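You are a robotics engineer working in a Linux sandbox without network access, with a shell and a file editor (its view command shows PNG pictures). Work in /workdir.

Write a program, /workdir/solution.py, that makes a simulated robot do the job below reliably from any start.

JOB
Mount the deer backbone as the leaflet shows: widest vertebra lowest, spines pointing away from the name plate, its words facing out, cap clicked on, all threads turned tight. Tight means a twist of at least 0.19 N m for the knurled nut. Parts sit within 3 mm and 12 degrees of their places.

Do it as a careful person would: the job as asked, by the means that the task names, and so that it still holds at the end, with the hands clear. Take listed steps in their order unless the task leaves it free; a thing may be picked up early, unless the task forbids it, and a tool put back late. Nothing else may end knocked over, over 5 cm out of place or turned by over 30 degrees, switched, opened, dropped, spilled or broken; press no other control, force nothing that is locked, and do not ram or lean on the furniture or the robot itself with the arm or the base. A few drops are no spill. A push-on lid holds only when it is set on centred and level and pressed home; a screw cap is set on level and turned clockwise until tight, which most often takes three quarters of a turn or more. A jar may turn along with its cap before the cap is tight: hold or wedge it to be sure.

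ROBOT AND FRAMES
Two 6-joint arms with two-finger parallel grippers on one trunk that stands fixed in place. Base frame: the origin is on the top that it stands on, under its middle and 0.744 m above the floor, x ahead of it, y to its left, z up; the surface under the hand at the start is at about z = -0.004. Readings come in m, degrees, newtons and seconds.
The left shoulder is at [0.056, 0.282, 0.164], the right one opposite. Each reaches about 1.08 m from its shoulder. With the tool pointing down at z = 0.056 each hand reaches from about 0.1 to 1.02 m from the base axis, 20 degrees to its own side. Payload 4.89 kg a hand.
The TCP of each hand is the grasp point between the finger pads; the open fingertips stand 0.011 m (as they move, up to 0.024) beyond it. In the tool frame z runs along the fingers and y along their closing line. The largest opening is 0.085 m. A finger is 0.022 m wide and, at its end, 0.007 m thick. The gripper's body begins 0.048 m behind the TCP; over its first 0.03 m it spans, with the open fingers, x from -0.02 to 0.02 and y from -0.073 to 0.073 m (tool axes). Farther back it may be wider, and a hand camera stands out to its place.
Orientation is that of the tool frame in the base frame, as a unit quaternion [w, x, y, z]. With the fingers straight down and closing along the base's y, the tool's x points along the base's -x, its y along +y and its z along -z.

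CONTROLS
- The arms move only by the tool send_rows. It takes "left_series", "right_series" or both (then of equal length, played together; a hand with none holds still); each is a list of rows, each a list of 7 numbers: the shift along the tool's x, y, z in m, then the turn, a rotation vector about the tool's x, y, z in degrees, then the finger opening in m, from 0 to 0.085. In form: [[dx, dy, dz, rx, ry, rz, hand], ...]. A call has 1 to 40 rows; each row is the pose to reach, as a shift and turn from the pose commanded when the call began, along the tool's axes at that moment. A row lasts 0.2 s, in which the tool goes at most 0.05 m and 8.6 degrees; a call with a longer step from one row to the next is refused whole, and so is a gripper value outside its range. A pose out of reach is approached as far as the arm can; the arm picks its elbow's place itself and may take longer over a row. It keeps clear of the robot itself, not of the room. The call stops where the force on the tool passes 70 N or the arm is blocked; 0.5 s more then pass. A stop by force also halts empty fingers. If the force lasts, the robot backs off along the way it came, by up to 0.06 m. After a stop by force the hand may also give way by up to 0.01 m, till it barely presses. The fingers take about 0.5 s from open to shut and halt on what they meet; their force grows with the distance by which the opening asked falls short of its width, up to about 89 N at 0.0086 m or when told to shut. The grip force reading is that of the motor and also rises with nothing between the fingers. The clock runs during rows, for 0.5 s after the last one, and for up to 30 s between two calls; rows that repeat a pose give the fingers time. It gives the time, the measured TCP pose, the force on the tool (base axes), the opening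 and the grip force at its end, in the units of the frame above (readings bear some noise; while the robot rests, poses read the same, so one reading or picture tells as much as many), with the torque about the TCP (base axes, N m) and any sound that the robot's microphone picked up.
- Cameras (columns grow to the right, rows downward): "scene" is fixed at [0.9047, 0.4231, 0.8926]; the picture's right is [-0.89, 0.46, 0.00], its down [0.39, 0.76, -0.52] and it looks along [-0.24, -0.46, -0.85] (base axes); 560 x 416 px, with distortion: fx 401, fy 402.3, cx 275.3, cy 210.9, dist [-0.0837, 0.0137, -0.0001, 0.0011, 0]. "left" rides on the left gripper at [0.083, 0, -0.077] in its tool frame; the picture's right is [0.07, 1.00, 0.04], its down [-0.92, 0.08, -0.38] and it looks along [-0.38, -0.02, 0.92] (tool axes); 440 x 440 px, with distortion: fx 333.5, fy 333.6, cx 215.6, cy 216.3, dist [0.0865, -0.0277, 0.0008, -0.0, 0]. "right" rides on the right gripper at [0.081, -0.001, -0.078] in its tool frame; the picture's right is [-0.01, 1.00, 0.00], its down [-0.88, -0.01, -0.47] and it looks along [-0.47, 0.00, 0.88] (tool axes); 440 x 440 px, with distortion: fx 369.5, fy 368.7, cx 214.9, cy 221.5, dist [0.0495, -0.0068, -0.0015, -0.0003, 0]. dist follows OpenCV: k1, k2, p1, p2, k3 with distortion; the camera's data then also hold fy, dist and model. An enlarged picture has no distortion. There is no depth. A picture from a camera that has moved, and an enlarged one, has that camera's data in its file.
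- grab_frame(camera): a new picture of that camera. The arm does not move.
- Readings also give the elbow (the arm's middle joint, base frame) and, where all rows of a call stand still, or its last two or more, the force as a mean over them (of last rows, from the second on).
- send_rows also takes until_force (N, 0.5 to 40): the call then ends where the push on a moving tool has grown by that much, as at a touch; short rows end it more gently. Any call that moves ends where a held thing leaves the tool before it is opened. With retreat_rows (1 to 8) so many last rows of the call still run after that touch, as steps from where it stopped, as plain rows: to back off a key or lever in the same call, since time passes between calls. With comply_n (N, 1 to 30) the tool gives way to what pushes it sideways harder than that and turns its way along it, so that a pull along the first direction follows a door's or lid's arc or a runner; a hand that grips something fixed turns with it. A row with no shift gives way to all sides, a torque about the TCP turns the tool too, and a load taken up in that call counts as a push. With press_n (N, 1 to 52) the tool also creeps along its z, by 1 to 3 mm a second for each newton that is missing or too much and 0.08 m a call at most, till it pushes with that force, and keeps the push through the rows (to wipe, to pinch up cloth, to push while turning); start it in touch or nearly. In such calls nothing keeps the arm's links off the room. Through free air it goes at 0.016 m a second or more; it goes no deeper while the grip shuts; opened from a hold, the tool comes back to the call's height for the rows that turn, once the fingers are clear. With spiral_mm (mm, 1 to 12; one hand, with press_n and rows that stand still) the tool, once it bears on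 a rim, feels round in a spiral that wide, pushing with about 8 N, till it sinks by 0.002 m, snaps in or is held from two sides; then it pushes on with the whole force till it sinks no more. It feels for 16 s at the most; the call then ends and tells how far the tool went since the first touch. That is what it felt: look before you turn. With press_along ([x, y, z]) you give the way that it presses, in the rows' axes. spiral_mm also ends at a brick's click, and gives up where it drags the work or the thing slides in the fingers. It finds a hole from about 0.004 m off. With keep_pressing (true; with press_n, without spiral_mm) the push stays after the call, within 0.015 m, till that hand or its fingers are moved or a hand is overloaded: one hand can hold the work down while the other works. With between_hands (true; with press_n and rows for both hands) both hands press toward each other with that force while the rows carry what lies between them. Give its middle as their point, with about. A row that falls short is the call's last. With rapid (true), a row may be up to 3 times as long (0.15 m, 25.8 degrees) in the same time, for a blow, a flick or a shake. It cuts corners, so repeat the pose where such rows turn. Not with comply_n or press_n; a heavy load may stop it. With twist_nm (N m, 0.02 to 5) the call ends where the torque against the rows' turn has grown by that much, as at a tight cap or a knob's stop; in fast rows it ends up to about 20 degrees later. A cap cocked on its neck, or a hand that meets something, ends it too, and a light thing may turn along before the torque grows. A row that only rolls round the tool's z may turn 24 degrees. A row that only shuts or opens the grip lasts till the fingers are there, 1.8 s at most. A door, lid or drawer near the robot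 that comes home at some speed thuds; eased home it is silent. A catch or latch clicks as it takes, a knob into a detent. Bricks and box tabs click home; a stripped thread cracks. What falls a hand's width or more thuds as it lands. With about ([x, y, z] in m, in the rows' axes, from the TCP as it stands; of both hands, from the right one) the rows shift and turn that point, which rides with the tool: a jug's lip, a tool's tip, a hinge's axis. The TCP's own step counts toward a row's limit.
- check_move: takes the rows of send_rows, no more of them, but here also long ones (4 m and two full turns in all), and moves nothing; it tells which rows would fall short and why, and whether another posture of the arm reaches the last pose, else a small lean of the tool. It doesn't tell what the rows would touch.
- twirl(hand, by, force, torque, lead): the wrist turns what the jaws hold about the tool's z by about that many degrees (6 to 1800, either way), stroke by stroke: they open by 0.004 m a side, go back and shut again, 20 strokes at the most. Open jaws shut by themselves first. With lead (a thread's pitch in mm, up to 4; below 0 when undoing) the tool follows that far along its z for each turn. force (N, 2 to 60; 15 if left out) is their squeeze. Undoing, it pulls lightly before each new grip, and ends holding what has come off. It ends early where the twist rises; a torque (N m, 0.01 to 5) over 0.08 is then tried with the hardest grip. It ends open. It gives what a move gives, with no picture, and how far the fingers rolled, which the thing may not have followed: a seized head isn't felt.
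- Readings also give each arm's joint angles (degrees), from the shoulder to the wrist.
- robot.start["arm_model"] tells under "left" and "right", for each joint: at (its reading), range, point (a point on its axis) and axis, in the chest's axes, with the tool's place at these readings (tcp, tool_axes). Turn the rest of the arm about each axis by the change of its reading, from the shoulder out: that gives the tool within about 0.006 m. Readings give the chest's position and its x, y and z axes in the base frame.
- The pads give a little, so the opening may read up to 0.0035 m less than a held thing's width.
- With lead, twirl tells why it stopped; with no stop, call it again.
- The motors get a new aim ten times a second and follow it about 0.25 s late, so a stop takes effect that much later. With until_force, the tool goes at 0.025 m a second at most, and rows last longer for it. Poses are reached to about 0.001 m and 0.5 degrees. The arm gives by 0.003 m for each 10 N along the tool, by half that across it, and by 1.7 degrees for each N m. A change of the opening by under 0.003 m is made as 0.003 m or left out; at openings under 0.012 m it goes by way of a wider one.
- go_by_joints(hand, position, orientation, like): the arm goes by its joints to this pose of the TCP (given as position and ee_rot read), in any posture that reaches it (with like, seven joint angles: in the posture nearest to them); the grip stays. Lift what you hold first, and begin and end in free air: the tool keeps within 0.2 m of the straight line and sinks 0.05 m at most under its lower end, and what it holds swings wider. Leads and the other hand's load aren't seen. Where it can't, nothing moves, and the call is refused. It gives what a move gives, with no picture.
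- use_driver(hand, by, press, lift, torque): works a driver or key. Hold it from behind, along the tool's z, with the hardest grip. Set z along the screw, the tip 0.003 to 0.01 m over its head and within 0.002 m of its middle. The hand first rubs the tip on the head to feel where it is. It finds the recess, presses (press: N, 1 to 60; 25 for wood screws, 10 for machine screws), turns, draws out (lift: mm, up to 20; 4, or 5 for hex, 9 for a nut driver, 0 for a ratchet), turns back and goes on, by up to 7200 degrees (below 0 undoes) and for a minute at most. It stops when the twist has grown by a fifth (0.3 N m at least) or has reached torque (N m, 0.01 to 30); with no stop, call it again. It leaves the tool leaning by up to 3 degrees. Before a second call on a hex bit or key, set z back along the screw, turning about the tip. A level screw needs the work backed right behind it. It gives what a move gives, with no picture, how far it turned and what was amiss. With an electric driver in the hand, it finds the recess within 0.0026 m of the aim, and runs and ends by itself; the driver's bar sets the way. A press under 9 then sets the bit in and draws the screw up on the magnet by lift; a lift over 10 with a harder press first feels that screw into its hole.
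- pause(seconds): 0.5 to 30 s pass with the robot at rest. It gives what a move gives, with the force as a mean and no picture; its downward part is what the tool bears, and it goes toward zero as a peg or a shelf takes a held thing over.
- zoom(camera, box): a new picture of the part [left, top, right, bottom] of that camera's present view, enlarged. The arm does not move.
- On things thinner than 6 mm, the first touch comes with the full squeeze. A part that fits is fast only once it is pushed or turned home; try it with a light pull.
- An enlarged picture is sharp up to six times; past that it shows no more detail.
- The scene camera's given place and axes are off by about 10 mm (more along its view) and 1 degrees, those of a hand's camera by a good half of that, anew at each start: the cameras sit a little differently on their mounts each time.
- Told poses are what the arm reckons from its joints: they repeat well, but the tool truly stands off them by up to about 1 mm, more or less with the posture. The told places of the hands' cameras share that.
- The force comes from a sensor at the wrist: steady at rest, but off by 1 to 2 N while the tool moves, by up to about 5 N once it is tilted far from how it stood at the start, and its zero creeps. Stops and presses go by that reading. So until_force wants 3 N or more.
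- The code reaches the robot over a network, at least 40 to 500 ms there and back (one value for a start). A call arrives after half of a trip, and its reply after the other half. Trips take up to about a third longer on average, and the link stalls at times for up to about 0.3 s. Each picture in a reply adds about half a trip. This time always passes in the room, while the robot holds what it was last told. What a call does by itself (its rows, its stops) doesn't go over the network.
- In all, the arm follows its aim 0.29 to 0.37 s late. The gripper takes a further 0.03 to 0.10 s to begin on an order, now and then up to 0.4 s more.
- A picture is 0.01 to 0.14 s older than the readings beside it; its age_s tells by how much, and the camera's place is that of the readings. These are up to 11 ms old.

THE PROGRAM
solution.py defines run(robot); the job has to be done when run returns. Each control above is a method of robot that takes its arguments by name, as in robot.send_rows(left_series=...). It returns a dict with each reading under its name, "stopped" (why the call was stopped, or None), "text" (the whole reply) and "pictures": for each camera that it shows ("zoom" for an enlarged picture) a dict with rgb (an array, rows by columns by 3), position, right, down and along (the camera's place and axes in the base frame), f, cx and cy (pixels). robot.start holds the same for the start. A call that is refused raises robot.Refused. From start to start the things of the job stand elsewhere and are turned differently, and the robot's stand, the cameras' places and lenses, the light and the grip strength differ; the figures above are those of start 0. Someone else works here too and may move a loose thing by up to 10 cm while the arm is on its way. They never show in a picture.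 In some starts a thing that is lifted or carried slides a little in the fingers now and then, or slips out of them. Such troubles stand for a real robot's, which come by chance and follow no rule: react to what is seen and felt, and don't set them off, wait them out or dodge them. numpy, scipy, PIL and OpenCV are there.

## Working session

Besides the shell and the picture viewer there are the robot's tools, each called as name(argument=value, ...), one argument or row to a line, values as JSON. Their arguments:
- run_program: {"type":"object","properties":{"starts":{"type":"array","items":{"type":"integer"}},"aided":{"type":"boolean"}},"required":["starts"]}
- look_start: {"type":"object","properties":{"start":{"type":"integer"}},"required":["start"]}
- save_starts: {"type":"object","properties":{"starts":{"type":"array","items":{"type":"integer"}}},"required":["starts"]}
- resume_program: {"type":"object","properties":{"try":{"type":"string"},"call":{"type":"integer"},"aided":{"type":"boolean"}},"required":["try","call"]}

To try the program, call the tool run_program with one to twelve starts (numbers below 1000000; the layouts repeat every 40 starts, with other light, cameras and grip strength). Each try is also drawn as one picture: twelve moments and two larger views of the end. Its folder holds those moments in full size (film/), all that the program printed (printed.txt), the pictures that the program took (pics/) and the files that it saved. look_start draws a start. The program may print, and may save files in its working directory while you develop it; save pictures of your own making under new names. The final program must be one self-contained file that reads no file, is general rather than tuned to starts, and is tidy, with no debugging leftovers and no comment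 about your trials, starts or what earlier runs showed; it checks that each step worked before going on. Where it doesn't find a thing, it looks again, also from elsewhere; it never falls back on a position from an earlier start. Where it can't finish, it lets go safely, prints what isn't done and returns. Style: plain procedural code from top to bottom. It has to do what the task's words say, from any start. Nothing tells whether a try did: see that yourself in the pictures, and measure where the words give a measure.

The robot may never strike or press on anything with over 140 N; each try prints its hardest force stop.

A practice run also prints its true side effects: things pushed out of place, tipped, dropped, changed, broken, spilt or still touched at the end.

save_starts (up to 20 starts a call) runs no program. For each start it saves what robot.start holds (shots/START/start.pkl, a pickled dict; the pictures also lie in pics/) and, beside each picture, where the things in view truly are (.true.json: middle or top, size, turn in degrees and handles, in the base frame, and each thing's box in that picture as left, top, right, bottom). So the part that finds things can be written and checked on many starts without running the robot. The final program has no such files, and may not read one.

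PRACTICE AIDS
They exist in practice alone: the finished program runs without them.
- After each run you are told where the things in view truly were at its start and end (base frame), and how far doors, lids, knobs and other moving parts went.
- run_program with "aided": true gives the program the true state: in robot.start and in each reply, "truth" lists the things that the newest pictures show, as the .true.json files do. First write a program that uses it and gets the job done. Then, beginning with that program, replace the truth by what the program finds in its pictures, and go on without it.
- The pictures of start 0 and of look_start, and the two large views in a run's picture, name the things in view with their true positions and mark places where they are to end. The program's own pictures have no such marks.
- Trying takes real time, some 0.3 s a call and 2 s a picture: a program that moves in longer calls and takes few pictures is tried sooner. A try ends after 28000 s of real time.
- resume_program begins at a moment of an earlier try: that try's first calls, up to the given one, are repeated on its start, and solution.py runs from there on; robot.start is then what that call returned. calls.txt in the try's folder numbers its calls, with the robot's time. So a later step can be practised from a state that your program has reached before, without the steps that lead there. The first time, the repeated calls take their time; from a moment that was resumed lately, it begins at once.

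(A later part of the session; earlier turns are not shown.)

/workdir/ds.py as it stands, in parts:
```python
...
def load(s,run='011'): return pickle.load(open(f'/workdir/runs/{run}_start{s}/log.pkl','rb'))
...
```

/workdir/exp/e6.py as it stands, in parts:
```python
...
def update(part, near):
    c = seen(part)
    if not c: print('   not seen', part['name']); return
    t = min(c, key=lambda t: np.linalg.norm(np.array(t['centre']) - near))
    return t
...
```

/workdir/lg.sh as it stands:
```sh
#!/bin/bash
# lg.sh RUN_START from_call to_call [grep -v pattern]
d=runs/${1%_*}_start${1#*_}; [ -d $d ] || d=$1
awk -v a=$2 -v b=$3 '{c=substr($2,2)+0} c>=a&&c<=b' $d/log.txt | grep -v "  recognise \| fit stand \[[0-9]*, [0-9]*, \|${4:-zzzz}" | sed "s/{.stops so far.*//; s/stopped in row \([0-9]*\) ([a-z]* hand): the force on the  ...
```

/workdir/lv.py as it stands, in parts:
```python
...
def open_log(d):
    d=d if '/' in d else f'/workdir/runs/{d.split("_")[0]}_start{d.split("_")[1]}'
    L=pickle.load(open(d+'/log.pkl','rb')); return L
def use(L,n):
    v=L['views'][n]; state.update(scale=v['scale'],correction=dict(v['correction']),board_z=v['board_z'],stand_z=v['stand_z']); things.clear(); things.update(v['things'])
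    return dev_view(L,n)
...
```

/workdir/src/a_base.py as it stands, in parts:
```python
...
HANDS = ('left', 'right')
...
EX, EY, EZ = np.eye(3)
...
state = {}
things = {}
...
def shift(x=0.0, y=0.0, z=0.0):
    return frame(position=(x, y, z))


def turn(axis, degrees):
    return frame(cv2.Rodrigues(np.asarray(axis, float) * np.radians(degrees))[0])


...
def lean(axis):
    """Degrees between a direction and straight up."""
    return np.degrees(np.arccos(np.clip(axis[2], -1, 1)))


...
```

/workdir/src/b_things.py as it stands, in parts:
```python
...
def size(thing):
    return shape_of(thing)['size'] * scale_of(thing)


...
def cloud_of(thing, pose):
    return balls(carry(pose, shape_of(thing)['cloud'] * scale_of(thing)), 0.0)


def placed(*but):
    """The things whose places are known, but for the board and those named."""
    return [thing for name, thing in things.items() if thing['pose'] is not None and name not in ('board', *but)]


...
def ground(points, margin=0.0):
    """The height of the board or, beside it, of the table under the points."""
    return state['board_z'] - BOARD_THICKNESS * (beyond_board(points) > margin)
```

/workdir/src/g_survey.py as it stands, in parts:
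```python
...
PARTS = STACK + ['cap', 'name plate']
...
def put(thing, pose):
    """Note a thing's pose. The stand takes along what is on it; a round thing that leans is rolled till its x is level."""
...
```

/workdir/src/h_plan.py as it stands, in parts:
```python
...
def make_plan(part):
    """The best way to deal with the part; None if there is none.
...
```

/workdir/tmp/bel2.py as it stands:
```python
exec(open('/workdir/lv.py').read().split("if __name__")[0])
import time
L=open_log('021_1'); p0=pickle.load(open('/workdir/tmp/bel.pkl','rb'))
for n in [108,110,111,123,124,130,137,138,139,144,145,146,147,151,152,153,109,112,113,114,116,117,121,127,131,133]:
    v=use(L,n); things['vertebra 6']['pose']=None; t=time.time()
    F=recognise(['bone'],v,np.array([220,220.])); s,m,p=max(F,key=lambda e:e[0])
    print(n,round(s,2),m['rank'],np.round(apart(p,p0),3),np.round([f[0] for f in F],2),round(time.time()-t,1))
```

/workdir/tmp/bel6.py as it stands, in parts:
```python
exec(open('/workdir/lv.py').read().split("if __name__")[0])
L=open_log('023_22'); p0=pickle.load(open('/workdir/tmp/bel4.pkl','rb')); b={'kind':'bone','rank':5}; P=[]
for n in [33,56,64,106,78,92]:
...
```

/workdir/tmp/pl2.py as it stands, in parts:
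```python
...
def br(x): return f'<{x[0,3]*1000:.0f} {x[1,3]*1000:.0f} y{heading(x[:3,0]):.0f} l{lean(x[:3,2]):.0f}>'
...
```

```bash
cd /workdir && export OMP_NUM_THREADS=1 && cat src/h_plan.py; cat tmp/pl2.py; python tmp/bel2.py | cut -c1-40 | tr '\n' ';'
```

```text
# ---------------------------------------------------------------- choosing a hand and a grasp

# How each kind is set down: the right way, and halfway there from upside down. From halfway, the plate sinks on its back.
ATTITUDES = {kind: [turn(EX, tip) for tip in tips]
             for kind, tips in {'bone': (0, 90), 'disc': (0, 0), 'nut': (0, 90), 'cap': (90, 90), 'plate': (0, -9)}.items()}


def grasp_families(part):
    """For each: where the pads touch, the width there, azimuths, tilts, final tilts, and how far the tips go past in mm."""
    (width, depth, height), mid, all_round = size(part), shift(*middle(part)), range(0, 360, 15)
    return {
        'bone': [(mid, depth, (0, 180), (0, 25, -25, 45, -45, 180), (0,), (height / 2 / MM - 3, 6)),
                 (shift(z=height - 2.5 * MM), 0.027 * state['scale'], (60, 90, 120, 240, 270, 300), (0, 20, -20, 40, -40), (), (4, 1)),
                 (mid @ shift(y=depth / 2 - 4 * MM), 4.4 * MM, (90, 270), (56, -124, 62, -118, 48, -132, 90, -90), (), (3,)),
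                 (shift(z=height / 2) @ turn(EX, -90), height, (0, 180), (60, -60), (), (2,))],
        'disc': [(mid, width, all_round, (0, 20, -20), (0,), (6, 3.5, 1.2))],
        'nut': [(shift(z=0.63 * height), width, all_round, (0, 18, -18, 36, -36, 50, 56, 90), (0,), (5.5, 3.5, 2)),
                (shift(z=0.45 * height), width, all_round, (-124, -128, 180), (), (3.5, 2))],
        'cap': [(shift(z=0.45 * height), width, all_round[::2], (-90, -70, -55, -110, 90, 70, 110, 57), (-90, -70, -55), (5.5, 3.5, 2)),
                (mid @ turn(EX, -90), height, (0, 180), (0,), (), (5.5, 3.5))],
        'plate': [(shift(z=0.75 * height), width, (-90, 90), (-25, -32, -18, -40, 0, 15, -10, 25, 55),
                   (-25, -32, -18, -40, 55), (7, 1)),
                  (shift(z=0.52 * height), width, (-90, 90), (55, -32, 90), (55,), (-7, 1))],
    }[part['kind']]


def grasps(part):
    """The ways to hold a part, cheapest first. Each gives the tool's pose in the part's frame.

    A grasp is 'final' if the part can be mounted in it; the others only serve to set it down in a better way.
    """
    if 'grasps' not in part:
        kind, options = part['kind'], []
        for number, (touch, span, azimuths, tilts, finals, bites) in enumerate(grasp_families(part)):
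            for azimuth, tilt, bite, aside, slack in itertools.product(azimuths, tilts, bites, (0, 4, -4, 7, -7), (13, 7)):
                pose = touch @ hand_down((0, 0, 0), azimuth, tilt) @ shift(aside * MM, 0, bite * MM - fingertip(span))
                cost = (0.3 * tilts.index(tilt) + 0.8 * bites.index(bite) + 0.25 * abs(aside)
                        + 3 * (kind == 'bone' and abs(aside) > 5) + (slack < 10) + 2 * (number > 0) + 4 * (bite < 0))
                options.append({'pose': pose, 'width': span, 'gap': span + slack * MM, 'cost': cost,
                                'final': tilt in finals and (kind != 'plate' or azimuth * tilt > 0)})
        part['grasps'] = sorted(options, key=lambda grasp: grasp['cost'])
    return part['grasps']


def floor_room(part, pose, grasp, margin=2.5 * MM):
    """How far the fingertips stay above the board or the table while they close on the part at this pose."""
    points = cloud_of(part, pose)[:, :3]
    error = (points[:, 2] - ground(points, -MM)).min()
    tips = [line([-0.011, y, fingertip(gap)], [0.011, y, fingertip(gap)], 0.004)
            for gap in (grasp['gap'], grasp['width']) for side in (-1, 1) for y in side * (gap / 2 + np.array([0, 0.0075]))]
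    tips = carry(pose @ grasp['pose'], np.vstack(tips))
    return (tips[:, 2] - ground(tips, margin)).min() - (error if abs(error) < 3.5 * MM else 0)


def above(pose, height):
    """A tool pose raised between its own fingers: upward, but not along the line on which they close."""
    return shift(*height * unit(EZ - pose[2, 1] * pose[:3, 1])) @ pose


def strain(hand, poses, gap, cloud):
    """How awkward these poses are for the arm; infinite where one is not possible. The leaflet could be moved."""
    room = min(clearance(hand, pose, gap, cloud) for pose in poses)
    roll = abs(wrist_roll(hand, poses[0]))
    if room < 1.5 * MM or roll > ROLL_LIMIT - 9:
        return np.inf
    if not any(waiting_places(OTHER[hand], poses, cloud_of(things['leaflet'], things['leaflet']['pose']), 0.045)):
        return np.inf
    reach = np.linalg.norm(poses[0][:2, 3] - state['shoulder'][hand][:2])
    return (max(0, 5 - room / MM) / 2 + (roll / 160) ** 2 / 2 + 6 * max(0, reach - 0.65) + 0.3 * (hand not in state['stand_z'])
            + 3 * hinders(things['leaflet']['pose'], hand, poses))


def hinders(leaflet_pose, hand, poses):
    cloud = cloud_of(things['leaflet'], leaflet_pose)
    return any(-1 < clearance(hand, pose, 0.06, cloud) < 1.5 * MM for pose in poses)


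def entry(part):
    """Where a part first meets the rod or the slot, in the stand's frame."""
    return shift(*state['scale'] * np.array([0, SLOT_Y, SLOT_TOP] if part['kind'] == 'plate' else [0, 0, ROD_TOP]))


def way_down(part, grasp_pose):
    """How far the hand can take a part down from its entry: to its seat, or till the rod nears the palm."""
    way = entry(part)[2, 3] - seat(part)[2, 3]
    if part['name'] not in STACK:
        return way
    overhang = max(0, fingertip(size(part)[1]) - grasp_pose[2, 3] + 1.5 * MM)
    return min(way - overhang - (NUT_THREAD + MM) * (part['kind'] == 'nut'), 0.043 + grasp_pose[2, 3])


def spying(part, pose):
    """From the tool's pose at the entry, a pose from which its camera sees both the part and its goal."""
    aside = {'plate': 0.0, 'cap': 0.0}.get(part['kind'], -0.028) * pose[:3, 0] * [1, 1, 0]
    aside -= {'bone': 0.018, 'plate': 0.005}.get(part['kind'], 0) * things['stand']['pose'][:3, 1]
    return shift(*(aside + (0.022 if part['kind'] == 'plate' else 0.014) * EZ)) @ pose


def mounting_poses(part, grasp_pose, spin):
    pose = things['stand']['pose'] @ entry(part) @ turn(EZ, spin) @ grasp_pose
    return [shift(z=-way_down(part, grasp_pose)) @ pose, spying(part, pose)]


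def picking_poses(pose, grasp):
    return [pose @ grasp['pose'], above(pose @ grasp['pose'], 0.06)]


def suits(part, pose, grasp):
    """Whether the hand is above the part and off the ground. For a flat plate, the fingertips have to reach the ground."""
    hand = pose @ grasp['pose']
    least, most = (0.2 * MM, 2 * MM) if is_flat_plate(part, pose) else (1.4 * MM, 1)
    return lean(-hand[:3, 2]) <= 65 and abs(hand[2, 1]) <= 0.4 and least < floor_room(part, pose, grasp) < most


def picking_cost(hand, part, pose, grasp, cloud):
    if not suits(part, pose, grasp):
        return np.inf
    failures = sum(hand == earlier and apart(tried, grasp['pose'])[1] < 20 for earlier, tried in part['failed'])
    cloud = np.vstack([cloud, cloud_of(part, pose)])
    return grasp['cost'] + 1.5 * failures + strain(hand, picking_poses(pose, grasp), grasp['gap'], cloud)


def mounting_plan(part, pose, endings):
    """The best way to take the part from this pose straight to the stand; None if there is none."""
    cloud, best = obstacles(part['name'], *part['movable']), None
    at_stand = obstacles(*PARTS, *part['movable'], 'stand') if part['name'] in STACK else cloud
    for (number, grasp), hand in itertools.product(enumerate(grasps(part)), HANDS):
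        limit = best['cost'] if best else 30
        cost = picking_cost(hand, part, pose, grasp, cloud) if grasp['final'] and grasp['cost'] < limit else np.inf
        if cost >= limit:
            continue
        if (number, hand) not in endings:
            endings[number, hand] = min((strain(hand, mounting_poses(part, grasp['pose'], spin), grasp['gap'], at_stand), spin)
                                        for spin in range(0, 360 if part['kind'] in ROUND else 1, 20))
        ending, spin = endings[number, hand]
        if cost + ending < limit:
            best = {'cost': cost + ending, 'hand': hand, 'grasp': grasp, 'spin': spin,
                    'poses': picking_poses(pose, grasp) + mounting_poses(part, grasp['pose'], spin)}
    return best


def free_rests(part, near, attitude):
    """Poses in which the part could rest on the board in this attitude, in the roomiest places near a point."""
    board, cloud = things['board'], obstacles(part['name'])
    places = carry(board['pose'], [[x, y, 0] for x in np.arange(-0.32, 0.33, 0.04) for y in (-0.08, -0.04, 0, 0.04, 0.08)])
    room = (cdist(places[:, :2], cloud[:, :2]) - cloud[:, 3] - 0.3 * np.minimum(cloud[:, 2], 0.25)).min(1)
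    order = np.argsort(0.15 * np.linalg.norm(places - near, axis=1) - np.minimum(room, 0.1))
    rest = attitude @ shift(*-middle(part))
    rest, chosen = shift(z=-cloud_of(part, rest)[:, 2].min()) @ rest, []
    for place in places[order][room[order] > max(size(part)) / 2 + 0.012]:
        if len(chosen) < 4 and all(np.linalg.norm(place - other) > 0.1 for other in chosen):
            chosen.append(place)
    return [[upright(place, yaw) @ rest for yaw in range(0, 360, 30)] for place in chosen]


def spun(part, rest, grasp):
    """A round part's rest, turned about its own axis so that the hand is on top if it lies on its side."""
    return rest @ turn(EZ, 90 - heading(-grasp['pose'][:3, 2])) if part['kind'] in ROUND else rest


def picks(part, pose, rest, cloud, count):
    """The first few ways to take the part at this pose that also serve to bring it to this rest: cost, hand and grasp."""
    found = ((picking_cost(hand, part, pose, grasp, cloud), hand, grasp) for grasp in grasps(part)
             if suits(part, pose, grasp) and suits(part, spun(part, rest, grasp), grasp) for hand in HANDS)
    return sorted(itertools.islice((pick for pick in found if pick[0] < 30), count), key=lambda pick: pick[0])


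def moving_plan(part, attitude, onward_cost):
    """A way to set the part down in this attitude where it can be taken better; None if there is none."""
    cloud, places = obstacles(part['name'], *part['movable']), free_rests(part, centre(part), attitude)
    ways = picks(part, part['pose'], places[0][0], cloud, 40) if places else []
    for rests in places if ways else []:
        best = None
        for rest in rests:
            onward = onward_cost(rest)
            for cost, hand, grasp in ways:
                limit, goal = best['cost'] if best else 60, spun(part, rest, grasp)
                cost += 4 + onward
                cost += picking_cost(hand, part, goal, grasp, cloud) - grasp['cost'] if cost < limit else 0
                if cost < limit:
                    best = {'cost': cost, 'hand': hand, 'grasp': grasp, 'rest': goal,
                            'poses': picking_poses(part['pose'], grasp) + picking_poses(goal, grasp)}
        if best:
            return best
    return None


def make_plan(part):
    """The best way to deal with the part; None if there is none.

    A part that lies upside down is righted in two steps. It may first have to be turned to face another way.
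    """
    pose, endings, (right, halfway) = part['pose'], {}, ATTITUDES[part['kind']]

    def mounting_cost(rest):
        return (mounting_plan(part, rest, endings) or {'cost': np.inf})['cost']

    def tipping_cost(attitude, rest):
        ways = picks(part, rest, shift(z=0.2) @ attitude, obstacles(part['name'], *part['movable']), 4)
        return ways[0][0] if ways else np.inf

    if is_upside_down(part, pose):
        attitude, plans = halfway, [moving_plan(part, halfway, functools.partial(tipping_cost, right))]
    else:
        attitude, plans = right, [mounting_plan(part, pose, endings)]
        if not plans[0] or plans[0]['cost'] > 12:
            plans.append(moving_plan(part, right, mounting_cost))
    return (min(filter(None, plans), key=lambda plan: plan['cost'], default=None)
            or moving_plan(part, frame(pose[:3, :3]), functools.partial(tipping_cost, attitude)))


import sys
exec(open('/workdir/lv.py').read().split("if __name__")[0])
def br(x): return f'<{x[0,3]*1000:.0f} {x[1,3]*1000:.0f} y{heading(x[:3,0]):.0f} l{lean(x[:3,2]):.0f}>'
def at(L,name):
    n=max(v['n'] for v in L['views'] if v['things'][name]['pose'] is not None and not v['things'][name]['mounted'] and 'look_closely' in v['tag'] and v['things']['stand']['pose'] is not None)
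    use(L,n); state.update({k:L['fixed'][k] for k in ('shoulder','mount','lens')}); state['load']=dict.fromkeys(HANDS)
if __name__=='__main__':
  rng=np.random.default_rng(1)
  for d in sys.argv[1:]:
    L=open_log(d)
    for name,rests in (('nut',[(180,0),(90,0),(54,0)]),('vertebra 2',[(180,0),(90,4),(-90,45)]),('vertebra 6',[(180,0),(90,10),(-90,65)]),('name plate',[(90,0),(-90,0)]),('cork disc 2',[(0,0)]),('cap',[(0,0)])):
        for ax,ay in rests:
            out=[]; t0=time.process_time()
            for k in range(5):
                at(L,name); part=things[name]; cloud=obstacles(name)
                while True:
                    p=carry(things['board']['pose'],[rng.uniform(-.3,.3),rng.uniform(-.13,.13),0])
                    rest=turn(EZ,rng.uniform(0,360))@turn(EY,ay)@turn(EX,ax)@shift(*-middle(part)); rest=shift(*p)@shift(z=-cloud_of(part,rest)[:,2].min())@rest
                    if cloud_distance(cloud_of(part,rest),cloud)>0.006 and np.linalg.norm((p-things['stand']['pose'][:3,3])[:2])>0.075: break
                put(part,rest); pl=make_plan(part)
                out.append('NONE' if pl is None else f"{pl['hand'][0]}{pl['cost']:.0f}{'r%d'%lean(pl['rest'][:3,2]) if 'rest' in pl else 'M'}/t{lean(-pl['grasp']['pose'][:3,2]):.0f}/w{pl['grasp']['width']*1000:.0f}")
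            print(d,name,(ax,ay),*out,f'cpu {time.process_time()-t0:.0f}',flush=True)
108 0.58 5 [0.   0.38] [0.58 0.16 0.21 0;110 0.53 5 [0.   0.47] [0.51 0.18 0.24 0;111 0.54 5 [0.  0.5] [0.54 0.26 0.25 0.1;123 0.53 5 [0.   0.97] [0.53 0.16 0.19 0;124 0.54 5 [0.   0.26] [0.53 0.23 0.15 0;130 0.53 5 [0.   1.45] [0.53 0.21 0.26 0;137 0.52 5 [0.   0.29] [0.52 0.2  0.27 0;138 0.56 5 [0.   0.42] [0.52 0.15 0.21 0;139 0.54 5 [0.  0.5] [0.51 0.16 0.24 0.3;144 0.56 5 [0.  0.5] [0.56 0.22 0.23 0.2;145 0.55 5 [0.  0.4] [0.55 0.22 0.28 0.3;146 0.54 5 [0.   0.16] [0.54 0.22 0.2  0;147 0.54 5 [0.   0.09] [0.53 0.26 0.28 0;151 0.56 5 [0.   0.57] [0.56 0.16 0.3  0;152 0.57 5 [0.   0.91] [0.57 0.28 0.3  0;153 0.52 5 [0.   1.14] [0.5  0.17 0.16 0;109 0.23 5 [  0.21 127.86] [0.23 0.19 0.;112 0.23 5 [  0.15 148.56] [0.23 0.11 0.;113 0.55 2 [  0.22 161.38] [0.26 0.24 0.;114 0.06 5 [  0.28 166.66] [0.06] 1.4;116 0.08 5 [  0.49 153.63] [0.08] 1.3;117 0.12 5 [ 0.42 98.63] [0.12] 1.3;121 0.17 5 [  0.41 133.13] [0.17] 1.3;127 0.16 5 [  0.13 114.89] [0.16] 1.3;131 0.18 5 [  0.41 166.52] [0.18] 1.3;133 0.18 5 [  0.23 122.52] [0.18] 1.4;
```

```bash
cd /workdir && export OMP_NUM_THREADS=1 && cat > tmp/pl3.py <<'EOF'
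exec(open('/workdir/tmp/pl2.py').read().split("if __name__=='__main__':\n  rng")[0])
L=open_log('023_22'); p0=pickle.load(open('/workdir/tmp/bel4.pkl','rb'))
def reset():
    use(L,len(L['views'])-1); state.update({k:L['fixed'][k] for k in ('shoulder','mount','lens')}); state['load']=dict.fromkeys(HANDS)
def say(pl): return 'NONE' if pl is None else f"{pl['hand'][0]}{pl['cost']:.0f}{'r%d'%lean(pl['rest'][:3,2]) if 'rest' in pl else 'M'}/t{lean(-pl['grasp']['pose'][:3,2]):.0f}/w{pl['grasp']['width']*1000:.0f}"
reset()
for t in placed(): print(t['name'],br(t['pose']),end='; ')
print()
part=things['vertebra 6']; put(part,p0); t0=time.time(); print(br(p0),p0[2,:3],say(make_plan(part)),time.time()-t0)
for name in PARTS: 
    if things[name]['pose'] is not None: print(name,say(make_plan(things[name])),end='; ')
print()
B=things['board']['pose']
for name in ('vertebra 6','vertebra 2'):
  for side in (1,-1):
    for tip in (15,25,35,45):
        out=[]; t0=time.time()
        for yaw in range(0,360,45):
            reset(); part=things[name]
            for k in list(things):
                if k not in ('stand','board','leaflet'): things[k]=dict(things[k],pose=None)
            part=things[name]
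            rest=B@shift(0.1,side*(size(things['board'])[1]/2+0.009),0)@turn(EX,-side*tip)@turn(EZ,yaw)@shift(z=-size(part)[2]/2)
            c=cloud_of(part,rest)[:,:3]; rest=shift(z=-(c[:,2]-ground(c)).min())@rest
            put(part,rest); out.append(say(make_plan(part)))
        print(name,br(rest),*out,round(time.time()-t0),flush=True)
EOF
timeout 560 python tmp/pl3.py
```

```text
vertebra 1 <489 -456 y16 l0>; cork disc 1 <532 173 y-59 l7>; vertebra 2 <663 -124 y-14 l0>; cork disc 2 <607 183 y-66 l14>; vertebra 3 <528 -340 y-170 l0>; cork disc 3 <612 117 y-120 l16>; vertebra 4 <656 -519 y-95 l0>; cork disc 4 <538 110 y-135 l10>; vertebra 5 <554 -121 y-12 l0>; cork disc 5 <597 247 y-40 l16>; nut <430 86 y157 l8>; cap <495 306 y11 l90>; name plate <590 21 y-100 l0>; stand <414 -214 y-72 l0>; holder <620 16 y-84 l0>; leaflet <322 -250 y98 l0>; pedestal 18 <532 173 y0 l0>; pedestal 19 <607 183 y0 l0>; pedestal 20 <612 117 y0 l0>; pedestal 21 <538 110 y0 l0>; pedestal 22 <597 247 y0 l0>; 
<672 -13 y-19 l33> [-0.48 -0.23  0.84] l12r0/t20/w27 1.7202951908111572
vertebra 1 r4M/t0/w55; cork disc 1 l0M/t0/w25; vertebra 2 r1M/t0/w56; cork disc 2 l2M/t0/w25; vertebra 3 r1M/t0/w57; cork disc 3 l2M/t0/w25; vertebra 4 r4M/t0/w58; cork disc 4 l0M/t0/w25; vertebra 5 r1M/t0/w59; cork disc 5 l2M/t0/w25; vertebra 6 l12r0/t20/w27; nut l1M/t0/w28; cap l2M/t90/w15; name plate l4M/t25/w59; 
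vertebra 6 <353 -37 y52 l15> l9r0/t20/w27 r5M/t0/w60 l1M/t0/w60 l1M/t0/w60 l1M/t0/w60 l0M/t0/w60 l1M/t0/w60 l3M/t0/w60 1
vertebra 6 <355 -37 y54 l25> l9r0/t20/w27 l10r0/t20/w27 l3M/t0/w60 l1M/t0/w60 l7r0/t56/w4 l2M/t0/w60 l3M/t0/w60 l10r0/t20/w27 3
vertebra 6 <357 -36 y57 l35> l10r0/t20/w27 l9r0/t40/w27 l4M/t0/w60 l13r0/t20/w27 l7r0/t56/w4 l12r0/t20/w27 r4M/t0/w60 l9r0/t40/w27 4
vertebra 6 <359 -36 y61 l45> l10r0/t20/w27 l10r0/t20/w27 l4M/t0/w60 l15r0/t0/w27 l7r0/t56/w4 l15r0/t0/w27 r4M/t0/w60 l11r0/t40/w27 4
vertebra 6 <672 -4 y52 l15> l1M/t0/w60 l2M/t0/w60 l2M/t0/w60 l3M/t0/w60 l10r0/t20/w27 l2M/t0/w60 l1M/t0/w60 l1M/t0/w60 1
vertebra 6 <670 -4 y54 l25> l8r0/t56/w4 l3M/t0/w60 l2M/t0/w60 l11r0/t20/w27 l10r0/t20/w27 l10r0/t20/w27 l2M/t0/w60 l2M/t0/w60 4
vertebra 6 <668 -4 y57 l35> l8r0/t56/w4 l16r0/t20/w27 l2M/t0/w60 l11r0/t20/w27 l11r0/t20/w27 l10r0/t20/w27 l1M/t0/w60 l16r0/t20/w27 5
vertebra 6 <666 -4 y61 l45> l8r0/t56/w4 l16r0/t20/w27 l7r0/t25/w60 l11r0/t20/w27 l10r0/t20/w27 l10r0/t20/w27 l7r0/t25/w60 l16r0/t20/w27 6
vertebra 2 <354 -37 y52 l15> l7r0/t0/w27 l2M/t0/w56 l1M/t0/w56 l1M/t0/w56 l1M/t0/w56 l0M/t0/w56 l1M/t0/w56 l2M/t0/w56 1
vertebra 2 <356 -36 y54 l25> l7r0/t0/w27 l7r0/t0/w27 l1M/t0/w56 l1M/t0/w56 l7r0/t56/w4 l0M/t0/w56 l1M/t0/w56 l7r0/t20/w27 2
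vertebra 2 <358 -36 y57 l35> l7r0/t20/w27 l8r0/t20/w27 l4M/t0/w56 l11r0/t20/w27 l7r0/t56/w4 l11r0/t20/w27 l4M/t0/w56 l8r0/t20/w27 3
vertebra 2 <360 -36 y61 l45> l7r0/t20/w27 l10r0/t40/w27 l4M/t0/w56 l12r0/t40/w27 l7r0/t56/w4 l12r0/t20/w27 r4M/t0/w56 l10r0/t40/w27 3
vertebra 2 <671 -4 y52 l15> l1M/t0/w56 l2M/t0/w56 l2M/t0/w56 l2M/t0/w56 l7r0/t0/w27 l2M/t0/w56 l1M/t0/w56 l1M/t0/w56 1
vertebra 2 <669 -4 y54 l25> l8r0/t0/w27 l2M/t0/w56 l2M/t0/w56 l8r0/t0/w27 l7r0/t0/w27 l7r0/t0/w27 l1M/t0/w56 l1M/t0/w56 3
vertebra 2 <667 -4 y57 l35> l8r0/t56/w4 l12r0/t20/w27 l2M/t0/w56 l9r0/t20/w27 l8r0/t20/w27 l9r0/t20/w27 l1M/t0/w56 l11r0/t20/w27 4
vertebra 2 <665 -5 y61 l45> l8r0/t56/w4 l12r0/t20/w27 l7r0/t25/w56 l9r0/t20/w27 l8r0/t20/w27 l9r0/t20/w27 l7r0/t25/w56 l11r0/t20/w27 5
```

```bash
cd /workdir && cat runs/023_start23/printed.txt; grep -n "raise\|! \|not where\|no hand\|no free\|did not" runs/023_start21/log.txt runs/023_start23/log.txt | cut -c1-200 | head -30
```

```text
Trouble: the vertebra 6 did not come along
Trouble: there is no free way for the arm
The backbone is mounted.
t 1176.7 calls 618 views 208 cpu 179
runs/023_start21/log.txt:429:  408.0 c217     TROUBLE the vertebra 3 is not where it was
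runs/023_start21/log.txt:432:  411.0 c219   TROUBLE the vertebra 3 is not where it was
runs/023_start21/log.txt:1167:  993.0 c554     TROUBLE the name plate is not where it was
runs/023_start21/log.txt:1168:  993.0 c554   TROUBLE the name plate is not where it was
runs/023_start21/log.txt:1205: 1008.6 c561   TROUBLE no hand can take the name plate where it lies
runs/023_start21/log.txt:1222: 1010.8 c563     TROUBLE the name plate is not where it was
runs/023_start21/log.txt:1223: 1010.8 c563   TROUBLE the name plate is not where it was
runs/023_start23/log.txt:856:  748.5 c390     TROUBLE the vertebra 6 did not come along
runs/023_start23/log.txt:859:  751.4 c392   TROUBLE the vertebra 6 did not come along
runs/023_start23/log.txt:1202: 1082.1 c567       TROUBLE there is no free way for the arm
runs/023_start23/log.txt:1203: 1082.1 c567     TROUBLE there is no free way for the arm
runs/023_start23/log.txt:1210: 1091.0 c571   TROUBLE there is no free way for the arm
```

```bash
cd /workdir && ./lg.sh 023_21 550 575; echo; ./lg.sh 023_23 378 396; echo; ./lg.sh 023_23 553 580
```

```text
 985.4 c550 find_leaflet [view187 view188] <324.8 13.7 -2.0 y90.9 l0.0>
 985.4 c550 = find_leaflet <323.8 14.5 -2.0 y90.9 l0.0>
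 985.4 c550 = measure_leaflet None
 985.4 c550 = move_leaflet None
 985.4 c550 = try_mounting None
 985.4 c550 try_mounting name plate
 985.4 c550 make_plan name plate
 985.4 c550 moving_plan name plate <0.0 0.0 0.0 y0.0 l9.0> functools.partial(<function make_plan.<locals>.tipping_cost at 0x7f193cf40c20>, array([[1., 0., 0., 0.],
 985.4 c550 = moving_plan None
 985.4 c550 moving_plan name plate <0.0 0.0 0.0 y-92.1 l90.0> functools.partial(<function make_plan.<locals>.tipping_cost at 0x7f193cf40c20>, array([[ 1. , 0. , 0. , 0. ],
 985.4 c550 = moving_plan {cost=13.9786 hand=right grasp={g} rest=<595.1 -219.9 8.5 y-92.1 l90.0>}
 985.4 c550 = make_plan {cost=13.9786 hand=right grasp={g} rest=<595.1 -219.9 8.5 y-92.1 l90.0>}
 985.4 c550 look_closely right name plate 177.9035
 988.7 c551 . l 4 <295.8 192.0 384.5 y79.9 l179.5> g85.0/84.8 G 0.1 F [0.0, 0.1, 0.3] Q 0.01 
 993.0 c552 . r 17 <837.6 -231.8 141.0 y177.9 l167.9> g85.0/84.8 G 0.0 F [0.1, -0.7, 0.6] Q -0.02 
 993.0 c554 refit_board [view190] 0.0040
 993.0 c554 fit board [190] <508.2 -94.2 7.0 y86.1 l0.0> -> <508.2 -94.2 7.0 y86.1 l0.0> [0.]
 993.0 c554 = refit_board <508.2 -94.2 7.0 y86.1 l0.0>
 993.0 c554 fit name plate [189] <797.3 -231.4 -0.6 y-92.1 l90.0> -> <796.4 -233.9 -2.0 y-91.9 l89.9> [0.31]
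 993.0 c554 fit name plate [189] <796.4 -233.9 -2.0 y-91.9 l90.0> -> <796.4 -234.0 -2.1 y-91.9 l90.0> [0.31]
 993.0 c554 = recognise [[0.3654 plate3 <764.8 -247.9 -1.2 y-93.3 l90.0>]]
 993.0 c554 TROUBLE the name plate is not where it was
 993.0 c554 TROUBLE the name plate is not where it was
 993.0 c554 try_mounting name plate
 993.0 c554 search name plate
 998.0 c555 . r 15 <812.8 -320.8 277.1 y-82.0 l174.0> g85.0/84.8 G 0.1 F [0.8, -0.4, -1.1] Q 0.02 
 998.0 c556 scan view191 [0.7959, -0.2267, 0.007] [name plate]
 998.0 c557 = recognise [[0.1915 bone3 <639.0 8.7 37.5 y69.6 l88.6>] [0.2155 disc3 <627.9 -18.5 16.8 y-57.5 l22.2>] [0.2315 nut3 <636.0 17.5 13.2 y-89.0 l53.0>] [0.1719 cap3 <619.2 -0.9 10.0
 998.0 c558 = recognise [[0.1634 bone3 <638.6 8.7 37.0 y69.3 l88.9>] [0.2072 disc3 <628.8 -20.0 18.3 y-58.4 l22.8>] [0.1701 nut3 <636.7 3.5 15.7 y-89.3 l53.5>] [0.1431 cap3 <628.2 -12.2 21.1
 998.0 c558 = scan None
 998.0 c558 = search [view191]
 998.0 c558 make_plan name plate
 998.0 c558 moving_plan name plate <0.0 0.0 0.0 y0.0 l0.0> <function make_plan.<locals>.mounting_cost at 0x7f193c539bc0>
 998.0 c558 = moving_plan None
 998.0 c558 moving_plan name plate <0.0 0.0 0.0 y84.7 l90.0> functools.partial(<function make_plan.<locals>.tipping_cost at 0x7f193c5385e0>, array([[1., 0., 0., 0.],
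 998.0 c558 = moving_plan None
 998.0 c558 = make_plan None
 998.0 c558 look_closely left name plate 0
 1005.0 c559 . r 11 <388.2 -425.1 384.4 y-105.0 l179.8> g85.0/84.8 G 0.0 F [0.0, 0.5, 0.0] Q 0.0 
 1008.6 c560 . l 14 <561.7 -4.5 145.0 y20.1 l158.2> g85.0/84.8 G 0.1 F [-0.8, -0.8, 1.1] Q 0.06 
 1008.6 c561 fit name plate [194] <628.1 10.2 6.2 y84.7 l90.0> -> <628.0 9.8 4.1 y85.9 l89.9> [0.2]
 1008.6 c561 fit name plate [194] <628.0 9.8 4.1 y85.9 l90.0> -> <628.1 9.6 2.3 y85.9 l90.0> [0.21]
 1008.6 c561 = recognise [[-0.4753 plate3 <616.0 15.1 12.5 y-94.1 l0.0>]]
 1008.6 c561 = look_closely view194
 1008.6 c561 make_plan name plate
 1008.6 c561 moving_plan name plate <0.0 0.0 0.0 y0.0 l0.0> <function make_plan.<locals>.mounting_cost at 0x7f193c53ac00>
 1008.6 c561 = moving_plan None
 1008.6 c561 moving_plan name plate <0.0 0.0 0.0 y-94.1 l90.0> functools.partial(<function make_plan.<locals>.tipping_cost at 0x7f193c5385e0>, array([[1., 0., 0., 0.],
 1008.6 c561 = moving_plan None
 1008.6 c561 = make_plan None
 1008.6 c561 TROUBLE no hand can take the name plate where it lies
 1008.6 c561 try_mounting name plate
 1008.6 c561 make_plan name plate
 1008.6 c561 moving_plan name plate <0.0 0.0 0.0 y0.0 l0.0> <function make_plan.<locals>.mounting_cost at 0x7f193c5385e0>
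 1008.6 c561 = moving_plan None
 1008.6 c561 moving_plan name plate <0.0 0.0 0.0 y-94.1 l90.0> functools.partial(<function make_plan.<locals>.tipping_cost at 0x7f193c53ac00>, array([[1., 0., 0., 0.],
 1008.6 c561 = moving_plan None
 1008.6 c561 = make_plan None
 1008.6 c561 look_closely left name plate 0
 1010.8 c562 . l 2 <560.7 -3.6 140.6 y20.1 l158.2> g85.0/84.8 G 0.1 F [-0.8, -0.9, 0.9] Q 0.05 
 1010.8 c563 fit name plate [195] <597.6 11.7 2.3 y-94.1 l90.0> -> <597.5 12.0 2.7 y-94.1 l90.0> [0.2]
 1010.8 c563 fit name plate [195] <597.5 12.0 2.7 y-94.1 l90.0> -> <597.4 12.1 3.1 y-94.1 l90.0> [0.2]
 1010.8 c563 = recognise [[-0.3991 plate3 <619.9 14.5 7.4 y-94.0 l0.0>]]
 1010.8 c563 TROUBLE the name plate is not where it was
 1010.8 c563 TROUBLE the name plate is not where it was
 1010.8 c563 try_mounting name plate
 1010.8 c563 search name plate
 1017.9 c564 . l 27 <509.9 4.1 285.5 y-178.6 l174.0> g85.0/84.8 G 0.1 F [-0.1, -0.2, 0.2] Q 0.03 
 1017.9 c565 scan view196 [0.5976, 0.0117, 0.007] [name plate]
 1017.9 c566 = recognise [[0.1767 bone3 <631.1 14.4 17.8 y-100.0 l90.0>] [0.2101 disc3 <611.0 -4.2 17.7 y116.6 l18.1>] [0.3751 nut3 <609.6 -2.8 15.8 y87.3 l52.5>] [0.2241 cap3 <597.8 -14.2 4
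 1017.9 c567 = recognise [[0.2235 bone3 <628.6 19.2 17.3 y-107.7 l91.5>] [0.1422 bone0 <632.3 18.4 14.4 y-111.2 l90.0>] [0.1235 bone1 <632.7 23.2 21.8 y-107.1 l102.0>] [0.1938 bone2 <632.5 2
 1017.9 c567 = scan None
 1017.9 c567 = search [view196]
 1017.9 c567 make_plan name plate
 1017.9 c567 moving_plan name plate <0.0 0.0 0.0 y0.0 l0.0> <function make_plan.<locals>.mounting_cost at 0x7f193c53b380>
 1017.9 c567 = moving_plan {cost=8.2724 hand=right grasp={g} rest=<585.3 -139.5 7.0 y30.0 l0.0>}
 1017.9 c567 = make_plan {cost=8.2724 hand=right grasp={g} rest=<585.3 -139.5 7.0 y30.0 l0.0>}
 1017.9 c567 look_closely right name plate -17.6060
 1033.7 c568 . l 10 <177.2 113.6 383.2 y167.9 l179.7> g85.0/84.8 G 0.1 F [0.1, -0.5, 0.0] Q 0.01 
 1038.8 c569 . r 22 <572.0 58.5 177.7 y147.6 l171.9> g85.0/84.8 G 0.0 F [0.1, 1.0, 0.5] Q 0.0 
 1038.8 c570 fit name plate [199] <609.1 39.7 7.9 y-107.6 l0.0> -> <608.1 40.6 7.5 y-107.4 l0.7> [0.84]
 1038.8 c570 fit name plate [199] <607.9 40.6 7.5 y-107.4 l0.0> -> <607.8 40.6 7.2 y-107.5 l0.0> [0.83]
 1038.8 c570 = recognise [[0.9078 plate3 <607.8 40.6 7.3 y-107.5 l0.0>]]
 1038.8 c570 = look_closely view199
 1038.8 c570 make_plan name plate
 1038.8 c570 moving_plan name plate <0.0 0.0 0.0 y0.0 l0.0> <function make_plan.<locals>.mounting_cost at 0x7f193c6c3740>
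 1038.8 c570 = moving_plan {cost=8.7073 hand=right grasp={g} rest=<585.3 -139.5 7.0 y-60.0 l0.0>}
 1038.8 c570 = make_plan {cost=8.7073 hand=right grasp={g} rest=<585.3 -139.5 7.0 y-60.0 l0.0>}
 1038.8 c570 pick_up right name plate {g} view199
 1049.7 c571 . r 4 <607.7 41.2 103.4 y162.4 l179.9> g69.9/70.0 G 0.0 F [-0.3, -0.2, 0.1] Q 0.02 
 1049.7 c572 fit name plate [199, 200] <607.8 40.6 7.3 y-107.5 l0.0> -> <608.3 40.4 7.1 y-107.5 l1.0> [0.84 0.86]
 1049.7 c572 fit name plate [199, 200] <608.1 40.5 7.1 y-107.5 l0.0> -> <608.0 40.5 6.8 y-107.5 l0.0> [0.83 0.88]
 1051.7 c573 . r 4 <608.4 40.4 77.6 y162.4 l179.8> g69.9/70.0 G 0.0 F [0.3, 0.7, 0.7] Q 0.01 
 1054.1 c574 . r 8 {u4} <608.2 40.5 46.8 y162.4 l179.8> g69.9/70.0 G 0.0 F [0.3, 0.5, 0.2] Q 0.03 
 1055.7 c575 . r 4 {u4} <608.1 40.6 42.5 y162.4 l179.6> g69.9/70.0 G 0.0 F [0.4, -0.1, 0.6] Q 0.04 
 1055.7 c575 measure_hold right name plate <0.0 0.1 35.7 y-90.1 l179.6>

 727.1 c378 . r 29 {u3} <577.4 -300.9 44.4 y120.6 l160.2> g21.6/26.1 G 17.1 F [-0.8, 1.1, 1.6] Q -0.02 STOP 14
 728.4 c379 . r 1 <576.4 -300.5 44.3 y120.6 l160.2> g39.6/40.2 G 0.1 F [-0.4, 0.4, 1.5] Q -0.02 
 729.9 c380 . r 3 <576.4 -300.7 104.7 y120.6 l160.2> g39.6/40.2 G 0.0 F [-0.7, 0.9, 0.9] Q -0.04 
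 729.9 c380 = set_down None
 729.9 c380 = try_mounting None
 729.9 c380 try_mounting vertebra 6
 729.9 c380 make_plan vertebra 6
 729.9 c380 = make_plan {cost=0.5114 hand=right grasp={g} spin=0}
 729.9 c380 look_closely right vertebra 6 -150.0000
 733.8 c381 . r 13 <619.7 -288.1 137.5 y-150.0 l158.0> g85.0/85.0 G 0.0 F [-1.6, 1.1, 0.0] Q 0.06 
 733.8 c382 fit vertebra 6 [152] <573.9 -293.8 1.9 y-150.0 l0.0> -> <573.4 -293.9 2.3 y-150.5 l0.6> [0.7]
 733.8 c382 fit vertebra 6 [152] <573.4 -294.0 2.1 y-150.5 l0.0> -> <573.4 -294.0 1.9 y-150.5 l0.0> [0.71]
 733.8 c382 = recognise [[0.7057 bone5 <573.4 -294.0 1.9 y-150.5 l0.0>] [0.3923 bone0 <573.4 -294.1 -2.4 y-150.5 l0.0>] [0.4129 bone1 <573.4 -294.1 -1.5 y-150.5 l0.0>] [0.4092 bone2 <573.4 -
 733.8 c382 = look_closely view152
 733.8 c382 make_plan vertebra 6
 733.8 c382 = make_plan {cost=0.5107 hand=right grasp={g} spin=0}
 733.8 c382 pick_up right vertebra 6 {g} view152
 738.1 c383 . r 4 <580.9 -307.8 84.0 y-150.7 l179.8> g71.5/71.4 G 0.1 F [-0.3, 0.9, 0.1] Q 0.01 
 738.1 c384 fit vertebra 6 [152, 153] <573.4 -294.0 1.9 y-150.5 l0.0> -> <573.2 -294.0 1.7 y-150.6 l0.3> [0.69 0.68]
 738.1 c384 fit vertebra 6 [152, 153] <573.2 -294.0 1.6 y-150.6 l0.0> -> <573.2 -294.0 1.6 y-150.6 l0.0> [0.68 0.67]
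 738.1 c384 fit vertebra 6 [152, 153] <573.2 -294.0 25.8 y29.4 l180.0> -> <573.1 -294.0 26.0 y29.6 l179.2> [0.59 0.57]
 738.1 c384 fit vertebra 6 [152, 153] <573.3 -294.0 26.1 y29.6 l180.0> -> <573.2 -294.0 26.0 y29.7 l180.0> [0.58 0.56]
 740.5 c385 . r 4 <581.4 -307.8 58.6 y-150.7 l179.9> g71.5/71.4 G 0.2 F [-0.4, 0.6, 0.2] Q 0.01 
 743.1 c386 . r 8 {u4} <580.9 -307.6 29.0 y-150.7 l179.9> g71.5/71.4 G 0.2 F [-0.4, 0.7, 0.1] Q 0.03 
 744.8 c387 . r 4 {u4} <580.5 -307.8 23.8 y-150.7 l179.9> g71.5/71.4 G 0.0 F [-0.6, 0.7, 0.0] Q 0.02 
 744.8 c387 measure_hold right vertebra 6 <-0.4 15.6 22.2 y-0.1 l179.9>
 744.8 c388 fit vertebra 6 [154] <-0.4 15.6 22.2 y-0.1 l179.9> -> <0.0 15.6 22.2 y0.2 l179.5> [0.64]
 744.8 c388 fit vertebra 6 [154] <0.0 15.6 22.2 y0.2 l179.5> -> <0.1 15.6 22.1 y0.1 l179.5> [0.64]
 744.8 c388 fit vertebra 6 [154] <0.0 15.6 22.1 y-0.1 l179.9> -> <-0.0 15.7 22.1 y0.1 l179.9> [0.67]
 744.8 c388 = measure_hold <-0.0 15.7 22.1 y0.1 l179.9>
 746.6 c389 . r 1 <580.5 -307.8 24.1 y-150.7 l179.9> g53.5/58.9 G 18.3 F [-0.5, 0.8, 0.8] Q 0.02 
 748.5 c390 . r 4 <581.5 -308.0 83.1 y-150.7 l179.8> g53.5/52.3 G 0.0 F [-0.4, 0.2, 0.2] Q -0.01 stopped in row 4 (right hand): the held thing left the tool; the comma 
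 748.5 c390 TROUBLE the vertebra 6 did not come along
 749.9 c391 . r 1 <581.5 -308.0 83.0 y-150.7 l179.8> g71.5/71.4 G 0.0 F [-0.5, 0.3, 0.1] Q -0.01 
 751.4 c392 . r 3 <581.1 -308.0 142.8 y-150.7 l179.8> g71.5/71.4 G 0.2 F [-0.7, 0.1, -0.2] Q -0.01 
 751.4 c392 TROUBLE the vertebra 6 did not come along
 751.4 c392 try_mounting vertebra 6
 751.4 c392 search vertebra 6
 754.5 c393 . r 9 <388.9 -425.4 384.2 y-173.0 l180.0> g71.5/71.4 G 0.3 F [-0.7, 0.6, 0.2] Q -0.01 
 758.0 c394 . l 13 <568.3 -240.5 374.2 y-80.1 l158.1> g85.0/85.0 G 0.1 F [-0.7, 0.4, 0.3] Q 0.04 
 758.0 c395 scan view155 [0.5737, -0.294, 0.0019] [vertebra 6]
 758.0 c396 = recognise [[0.7585 bone5 <574.3 -294.6 3.8 y-120.3 l0.0>] [0.3698 bone0 <574.4 -294.6 -0.4 y-120.2 l0.0>] [0.4113 bone1 <574.3 -294.6 0.2 y-120.2 l0.0>] [0.4401 bone2 <574.3 -2
 758.0 c396 = scan None
 758.0 c396 = search [view155]
 758.0 c396 make_plan vertebra 6
 758.0 c396 = make_plan {cost=0.7735 hand=right grasp={g} spin=0}
 758.0 c396 look_closely right vertebra 6 59.7331

 1054.0 c553 fit cap [187] <683.7 -123.5 242.8 y-77.6 l0.0> -> <683.3 -123.6 242.7 y-78.1 l0.4> [0.73]
 1054.0 c553 = is_seated True
 1054.0 c553 = click_cap None
 1054.0 c553 try_mounting name plate
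 1054.0 c553 make_plan name plate
 1054.0 c553 = make_plan {cost=0.9560 hand=left grasp={g} spin=0}
 1054.0 c553 look_closely left name plate -176.1077
 1057.9 c554 . r 10 <359.7 -285.6 383.3 y179.9 l179.9> g85.0/85.0 G 0.1 F [0.0, 0.6, 0.2] Q 0.01 
 1061.4 c555 . l 13 <621.2 142.8 168.0 y168.9 l172.0> g85.0/85.0 G 0.0 F [-0.9, -0.2, 0.4] Q 0.0 
 1061.4 c556 fit name plate [188] <646.7 140.6 2.1 y-86.1 l0.0> -> <645.6 139.8 2.4 y-84.8 l0.3> [0.87]
 1061.4 c556 fit name plate [188] <645.6 139.8 2.4 y-84.8 l0.0> -> <645.5 139.9 2.6 y-84.6 l0.0> [0.87]
 1061.4 c556 = recognise [[0.9095 plate3 <645.5 139.9 2.6 y-84.6 l0.0>]]
 1061.4 c556 = look_closely view188
 1061.4 c556 make_plan name plate
 1061.4 c556 = make_plan {cost=0.9551 hand=right grasp={g} spin=0}
 1061.4 c556 = try_mounting None
 1061.4 c556 try_mounting name plate
 1061.4 c556 make_plan name plate
 1061.4 c556 = make_plan {cost=0.9551 hand=right grasp={g} spin=0}
 1061.4 c556 look_closely right name plate -174.6438
 1065.7 c557 . l 10 <359.5 284.8 384.5 y-177.0 l179.9> g85.0/85.0 G 0.0 F [-0.1, 0.2, 0.1] Q 0.01 
 1069.2 c558 . r 13 <615.6 126.3 165.1 y-159.7 l172.1> g85.0/85.0 G 0.1 F [0.0, -0.3, 0.2] Q 0.05 
 1069.2 c559 fit name plate [189] <645.5 139.9 2.6 y-84.6 l0.0> -> <644.6 140.7 2.9 y-84.5 l0.6> [0.88]
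 1069.2 c559 fit name plate [189] <644.7 140.5 2.9 y-84.5 l0.0> -> <644.5 140.4 3.3 y-84.8 l0.0> [0.86]
 1069.2 c559 = recognise [[0.9072 plate3 <644.5 140.4 3.3 y-84.8 l0.0>]]
 1069.2 c559 = look_closely view189
 1069.2 c559 make_plan name plate
 1069.2 c559 = make_plan {cost=0.9532 hand=right grasp={g} spin=0}
 1069.2 c559 pick_up right name plate {g} view189
 1072.2 c560 . r 5 <640.5 139.4 98.5 y-175.0 l154.9> g70.6/70.6 G 0.1 F [0.8, -0.5, -0.4] Q 0.11 
 1072.2 c561 fit name plate [189, 190] <644.5 140.4 3.3 y-84.8 l0.0> -> <643.6 140.4 2.7 y-84.8 l2.4> [0.84 0.76]
 1072.2 c561 fit name plate [189, 190] <644.3 140.5 2.7 y-84.8 l0.0> -> <644.3 140.4 2.8 y-85.0 l0.0> [0.62 0.74]
 1074.4 c562 . r 4 <639.5 139.9 72.9 y-175.0 l154.8> g70.6/70.6 G 0.1 F [0.9, -0.6, 0.1] Q 0.11 
 1076.9 c563 . r 8 {u4} <639.9 139.6 41.6 y-175.0 l154.9> g70.6/70.6 G 0.0 F [0.4, -0.4, 0.0] Q 0.09 
 1078.6 c564 . r 4 {u4} <638.9 140.2 36.9 y-175.0 l154.8> g70.6/70.6 G 0.1 F [0.7, -0.5, -0.4] Q 0.11 
 1078.6 c564 measure_hold right name plate <9.6 -0.3 33.2 y-90.0 l154.8>
 1078.6 c565 fit name plate [191] <9.6 -0.3 33.2 y-90.0 l154.8> -> <7.8 -0.1 32.5 y-86.1 l159.5> [0.44]
 1078.6 c565 fit name plate [191] <7.8 -0.1 32.5 y-86.1 l159.5> -> <7.2 -0.1 32.3 y-85.1 l161.7> [0.44]
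 1078.6 c565 = measure_hold <7.2 -0.1 32.3 y-85.1 l161.7>
 1080.4 c566 . r 1 <638.9 140.3 37.7 y-175.4 l154.8> g52.6/58.1 G 22.1 F [0.2, -0.8, 3.3] Q 0.08 
 1082.1 c567 . r 4 <639.4 139.8 97.3 y-174.8 l155.5> g52.6/58.1 G 22.4 F [0.6, -0.6, -1.1] Q 0.09 
 1082.1 c567 = pick_up <7.2 -0.2 32.3 y-85.1 l161.7>
 1082.1 c567 insert right name plate {g} <7.2 -0.2 32.3 y-85.1 l161.7> 0
 1082.1 c567 line_up right name plate <7.2 -0.2 32.3 y-85.1 l161.7> 0
 1082.1 c567 TROUBLE there is no free way for the arm
 1082.1 c567 TROUBLE there is no free way for the arm
 1082.1 c567 set_aside right name plate {g}
 1084.4 c568 . r 4 <541.8 49.9 85.4 y180.0 l155.0> g52.6/58.1 G 21.7 F [1.5, -0.5, -0.7] Q 0.11 
 1088.2 c569 . r 14 {u4} <542.6 50.4 36.6 y-179.9 l155.0> g52.6/58.1 G 22.0 F [0.4, -0.1, 0.4] Q 0.09 STOP 14
 1089.5 c570 . r 1 <542.6 50.4 36.5 y180.0 l155.0> g70.6/71.4 G 0.0 F [0.3, -0.3, -0.3] Q 0.09 
 1091.0 c571 . r 3 <542.3 50.2 96.5 y180.0 l155.0> g70.6/71.4 G 0.1 F [0.5, -0.5, -0.7] Q 0.08 
 1091.0 c571 = set_aside None
 1091.0 c571 TROUBLE there is no free way for the arm
 1091.0 c571 try_mounting name plate
 1091.0 c571 search name plate
 1094.6 c572 . r 11 <294.9 -191.0 384.4 y164.7 l179.7> g70.6/71.4 G 0.1 F [-0.1, 0.6, 0.0] Q 0.0 
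 1096.9 c573 . l 7 <475.0 85.7 267.7 y150.1 l174.2> g85.0/85.0 G 0.0 F [-0.5, 0.2, 0.5] Q 0.01 
 1096.9 c574 scan view192 [0.547, 0.05, 0.0019] [name plate]
 1096.9 c575 = recognise [[0.1352 bone3 <652.0 140.5 32.1 y90.7 l90.8>] [0.3505 disc3 <636.6 161.5 11.4 y90.7 l26.5>] [0.3795 nut3 <629.8 159.2 14.8 y91.1 l52.4>] [0.2302 cap3 <615.7 170.3 4
 1096.9 c576 = recognise [[0.0903 bone3 <652.1 123.6 33.1 y97.7 l89.6>] [0.3298 disc3 <641.1 116.6 11.1 y95.2 l26.6>] [0.2473 nut3 <637.7 115.0 5.9 y118.4 l53.7>] [0.2238 cap3 <624.0 108.4 3
 1096.9 c577 = recognise [[0.1993 bone3 <564.8 42.3 32.1 y90.1 l90.2>] [0.2295 disc3 <549.0 63.3 8.4 y89.8 l16.3>] [0.4011 nut3 <547.6 62.5 6.2 y90.9 l53.6>] [0.2495 cap3 <565.1 70.6 -10.7 y
 1096.9 c577 = scan None
 1096.9 c577 = search [view192]
 1096.9 c577 make_plan name plate
 1096.9 c577 = make_plan {cost=0.9641 hand=left grasp={g} spin=0}
 1096.9 c577 look_closely left name plate -179.4781
 1104.0 c578 . l 4 <524.1 51.8 168.9 y165.3 l171.9> g85.0/85.0 G 0.0 F [-0.3, 0.0, 0.0] Q 0.02 
 1104.0 c579 fit name plate [196] <548.7 50.0 2.7 y-89.5 l0.0> -> <548.8 49.9 1.9 y-89.4 l0.2> [0.92]
 1104.0 c579 fit name plate [196] <548.8 49.9 1.9 y-89.4 l0.0> -> <548.8 49.9 1.8 y-89.4 l0.0> [0.92]
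 1104.0 c579 = recognise [[0.9341 plate3 <548.8 49.9 1.9 y-89.4 l0.0>]]
 1104.0 c579 = look_closely view196
 1104.0 c579 make_plan name plate
 1104.0 c579 = make_plan {cost=0.9641 hand=left grasp={g} spin=0}
 1104.0 c579 pick_up left name plate {g} view196
 1107.0 c580 . l 5 <543.5 49.6 96.4 y-179.2 l154.9> g70.6/71.4 G 0.0 F [-0.9, -1.0, 0.9] Q 0.06 
```

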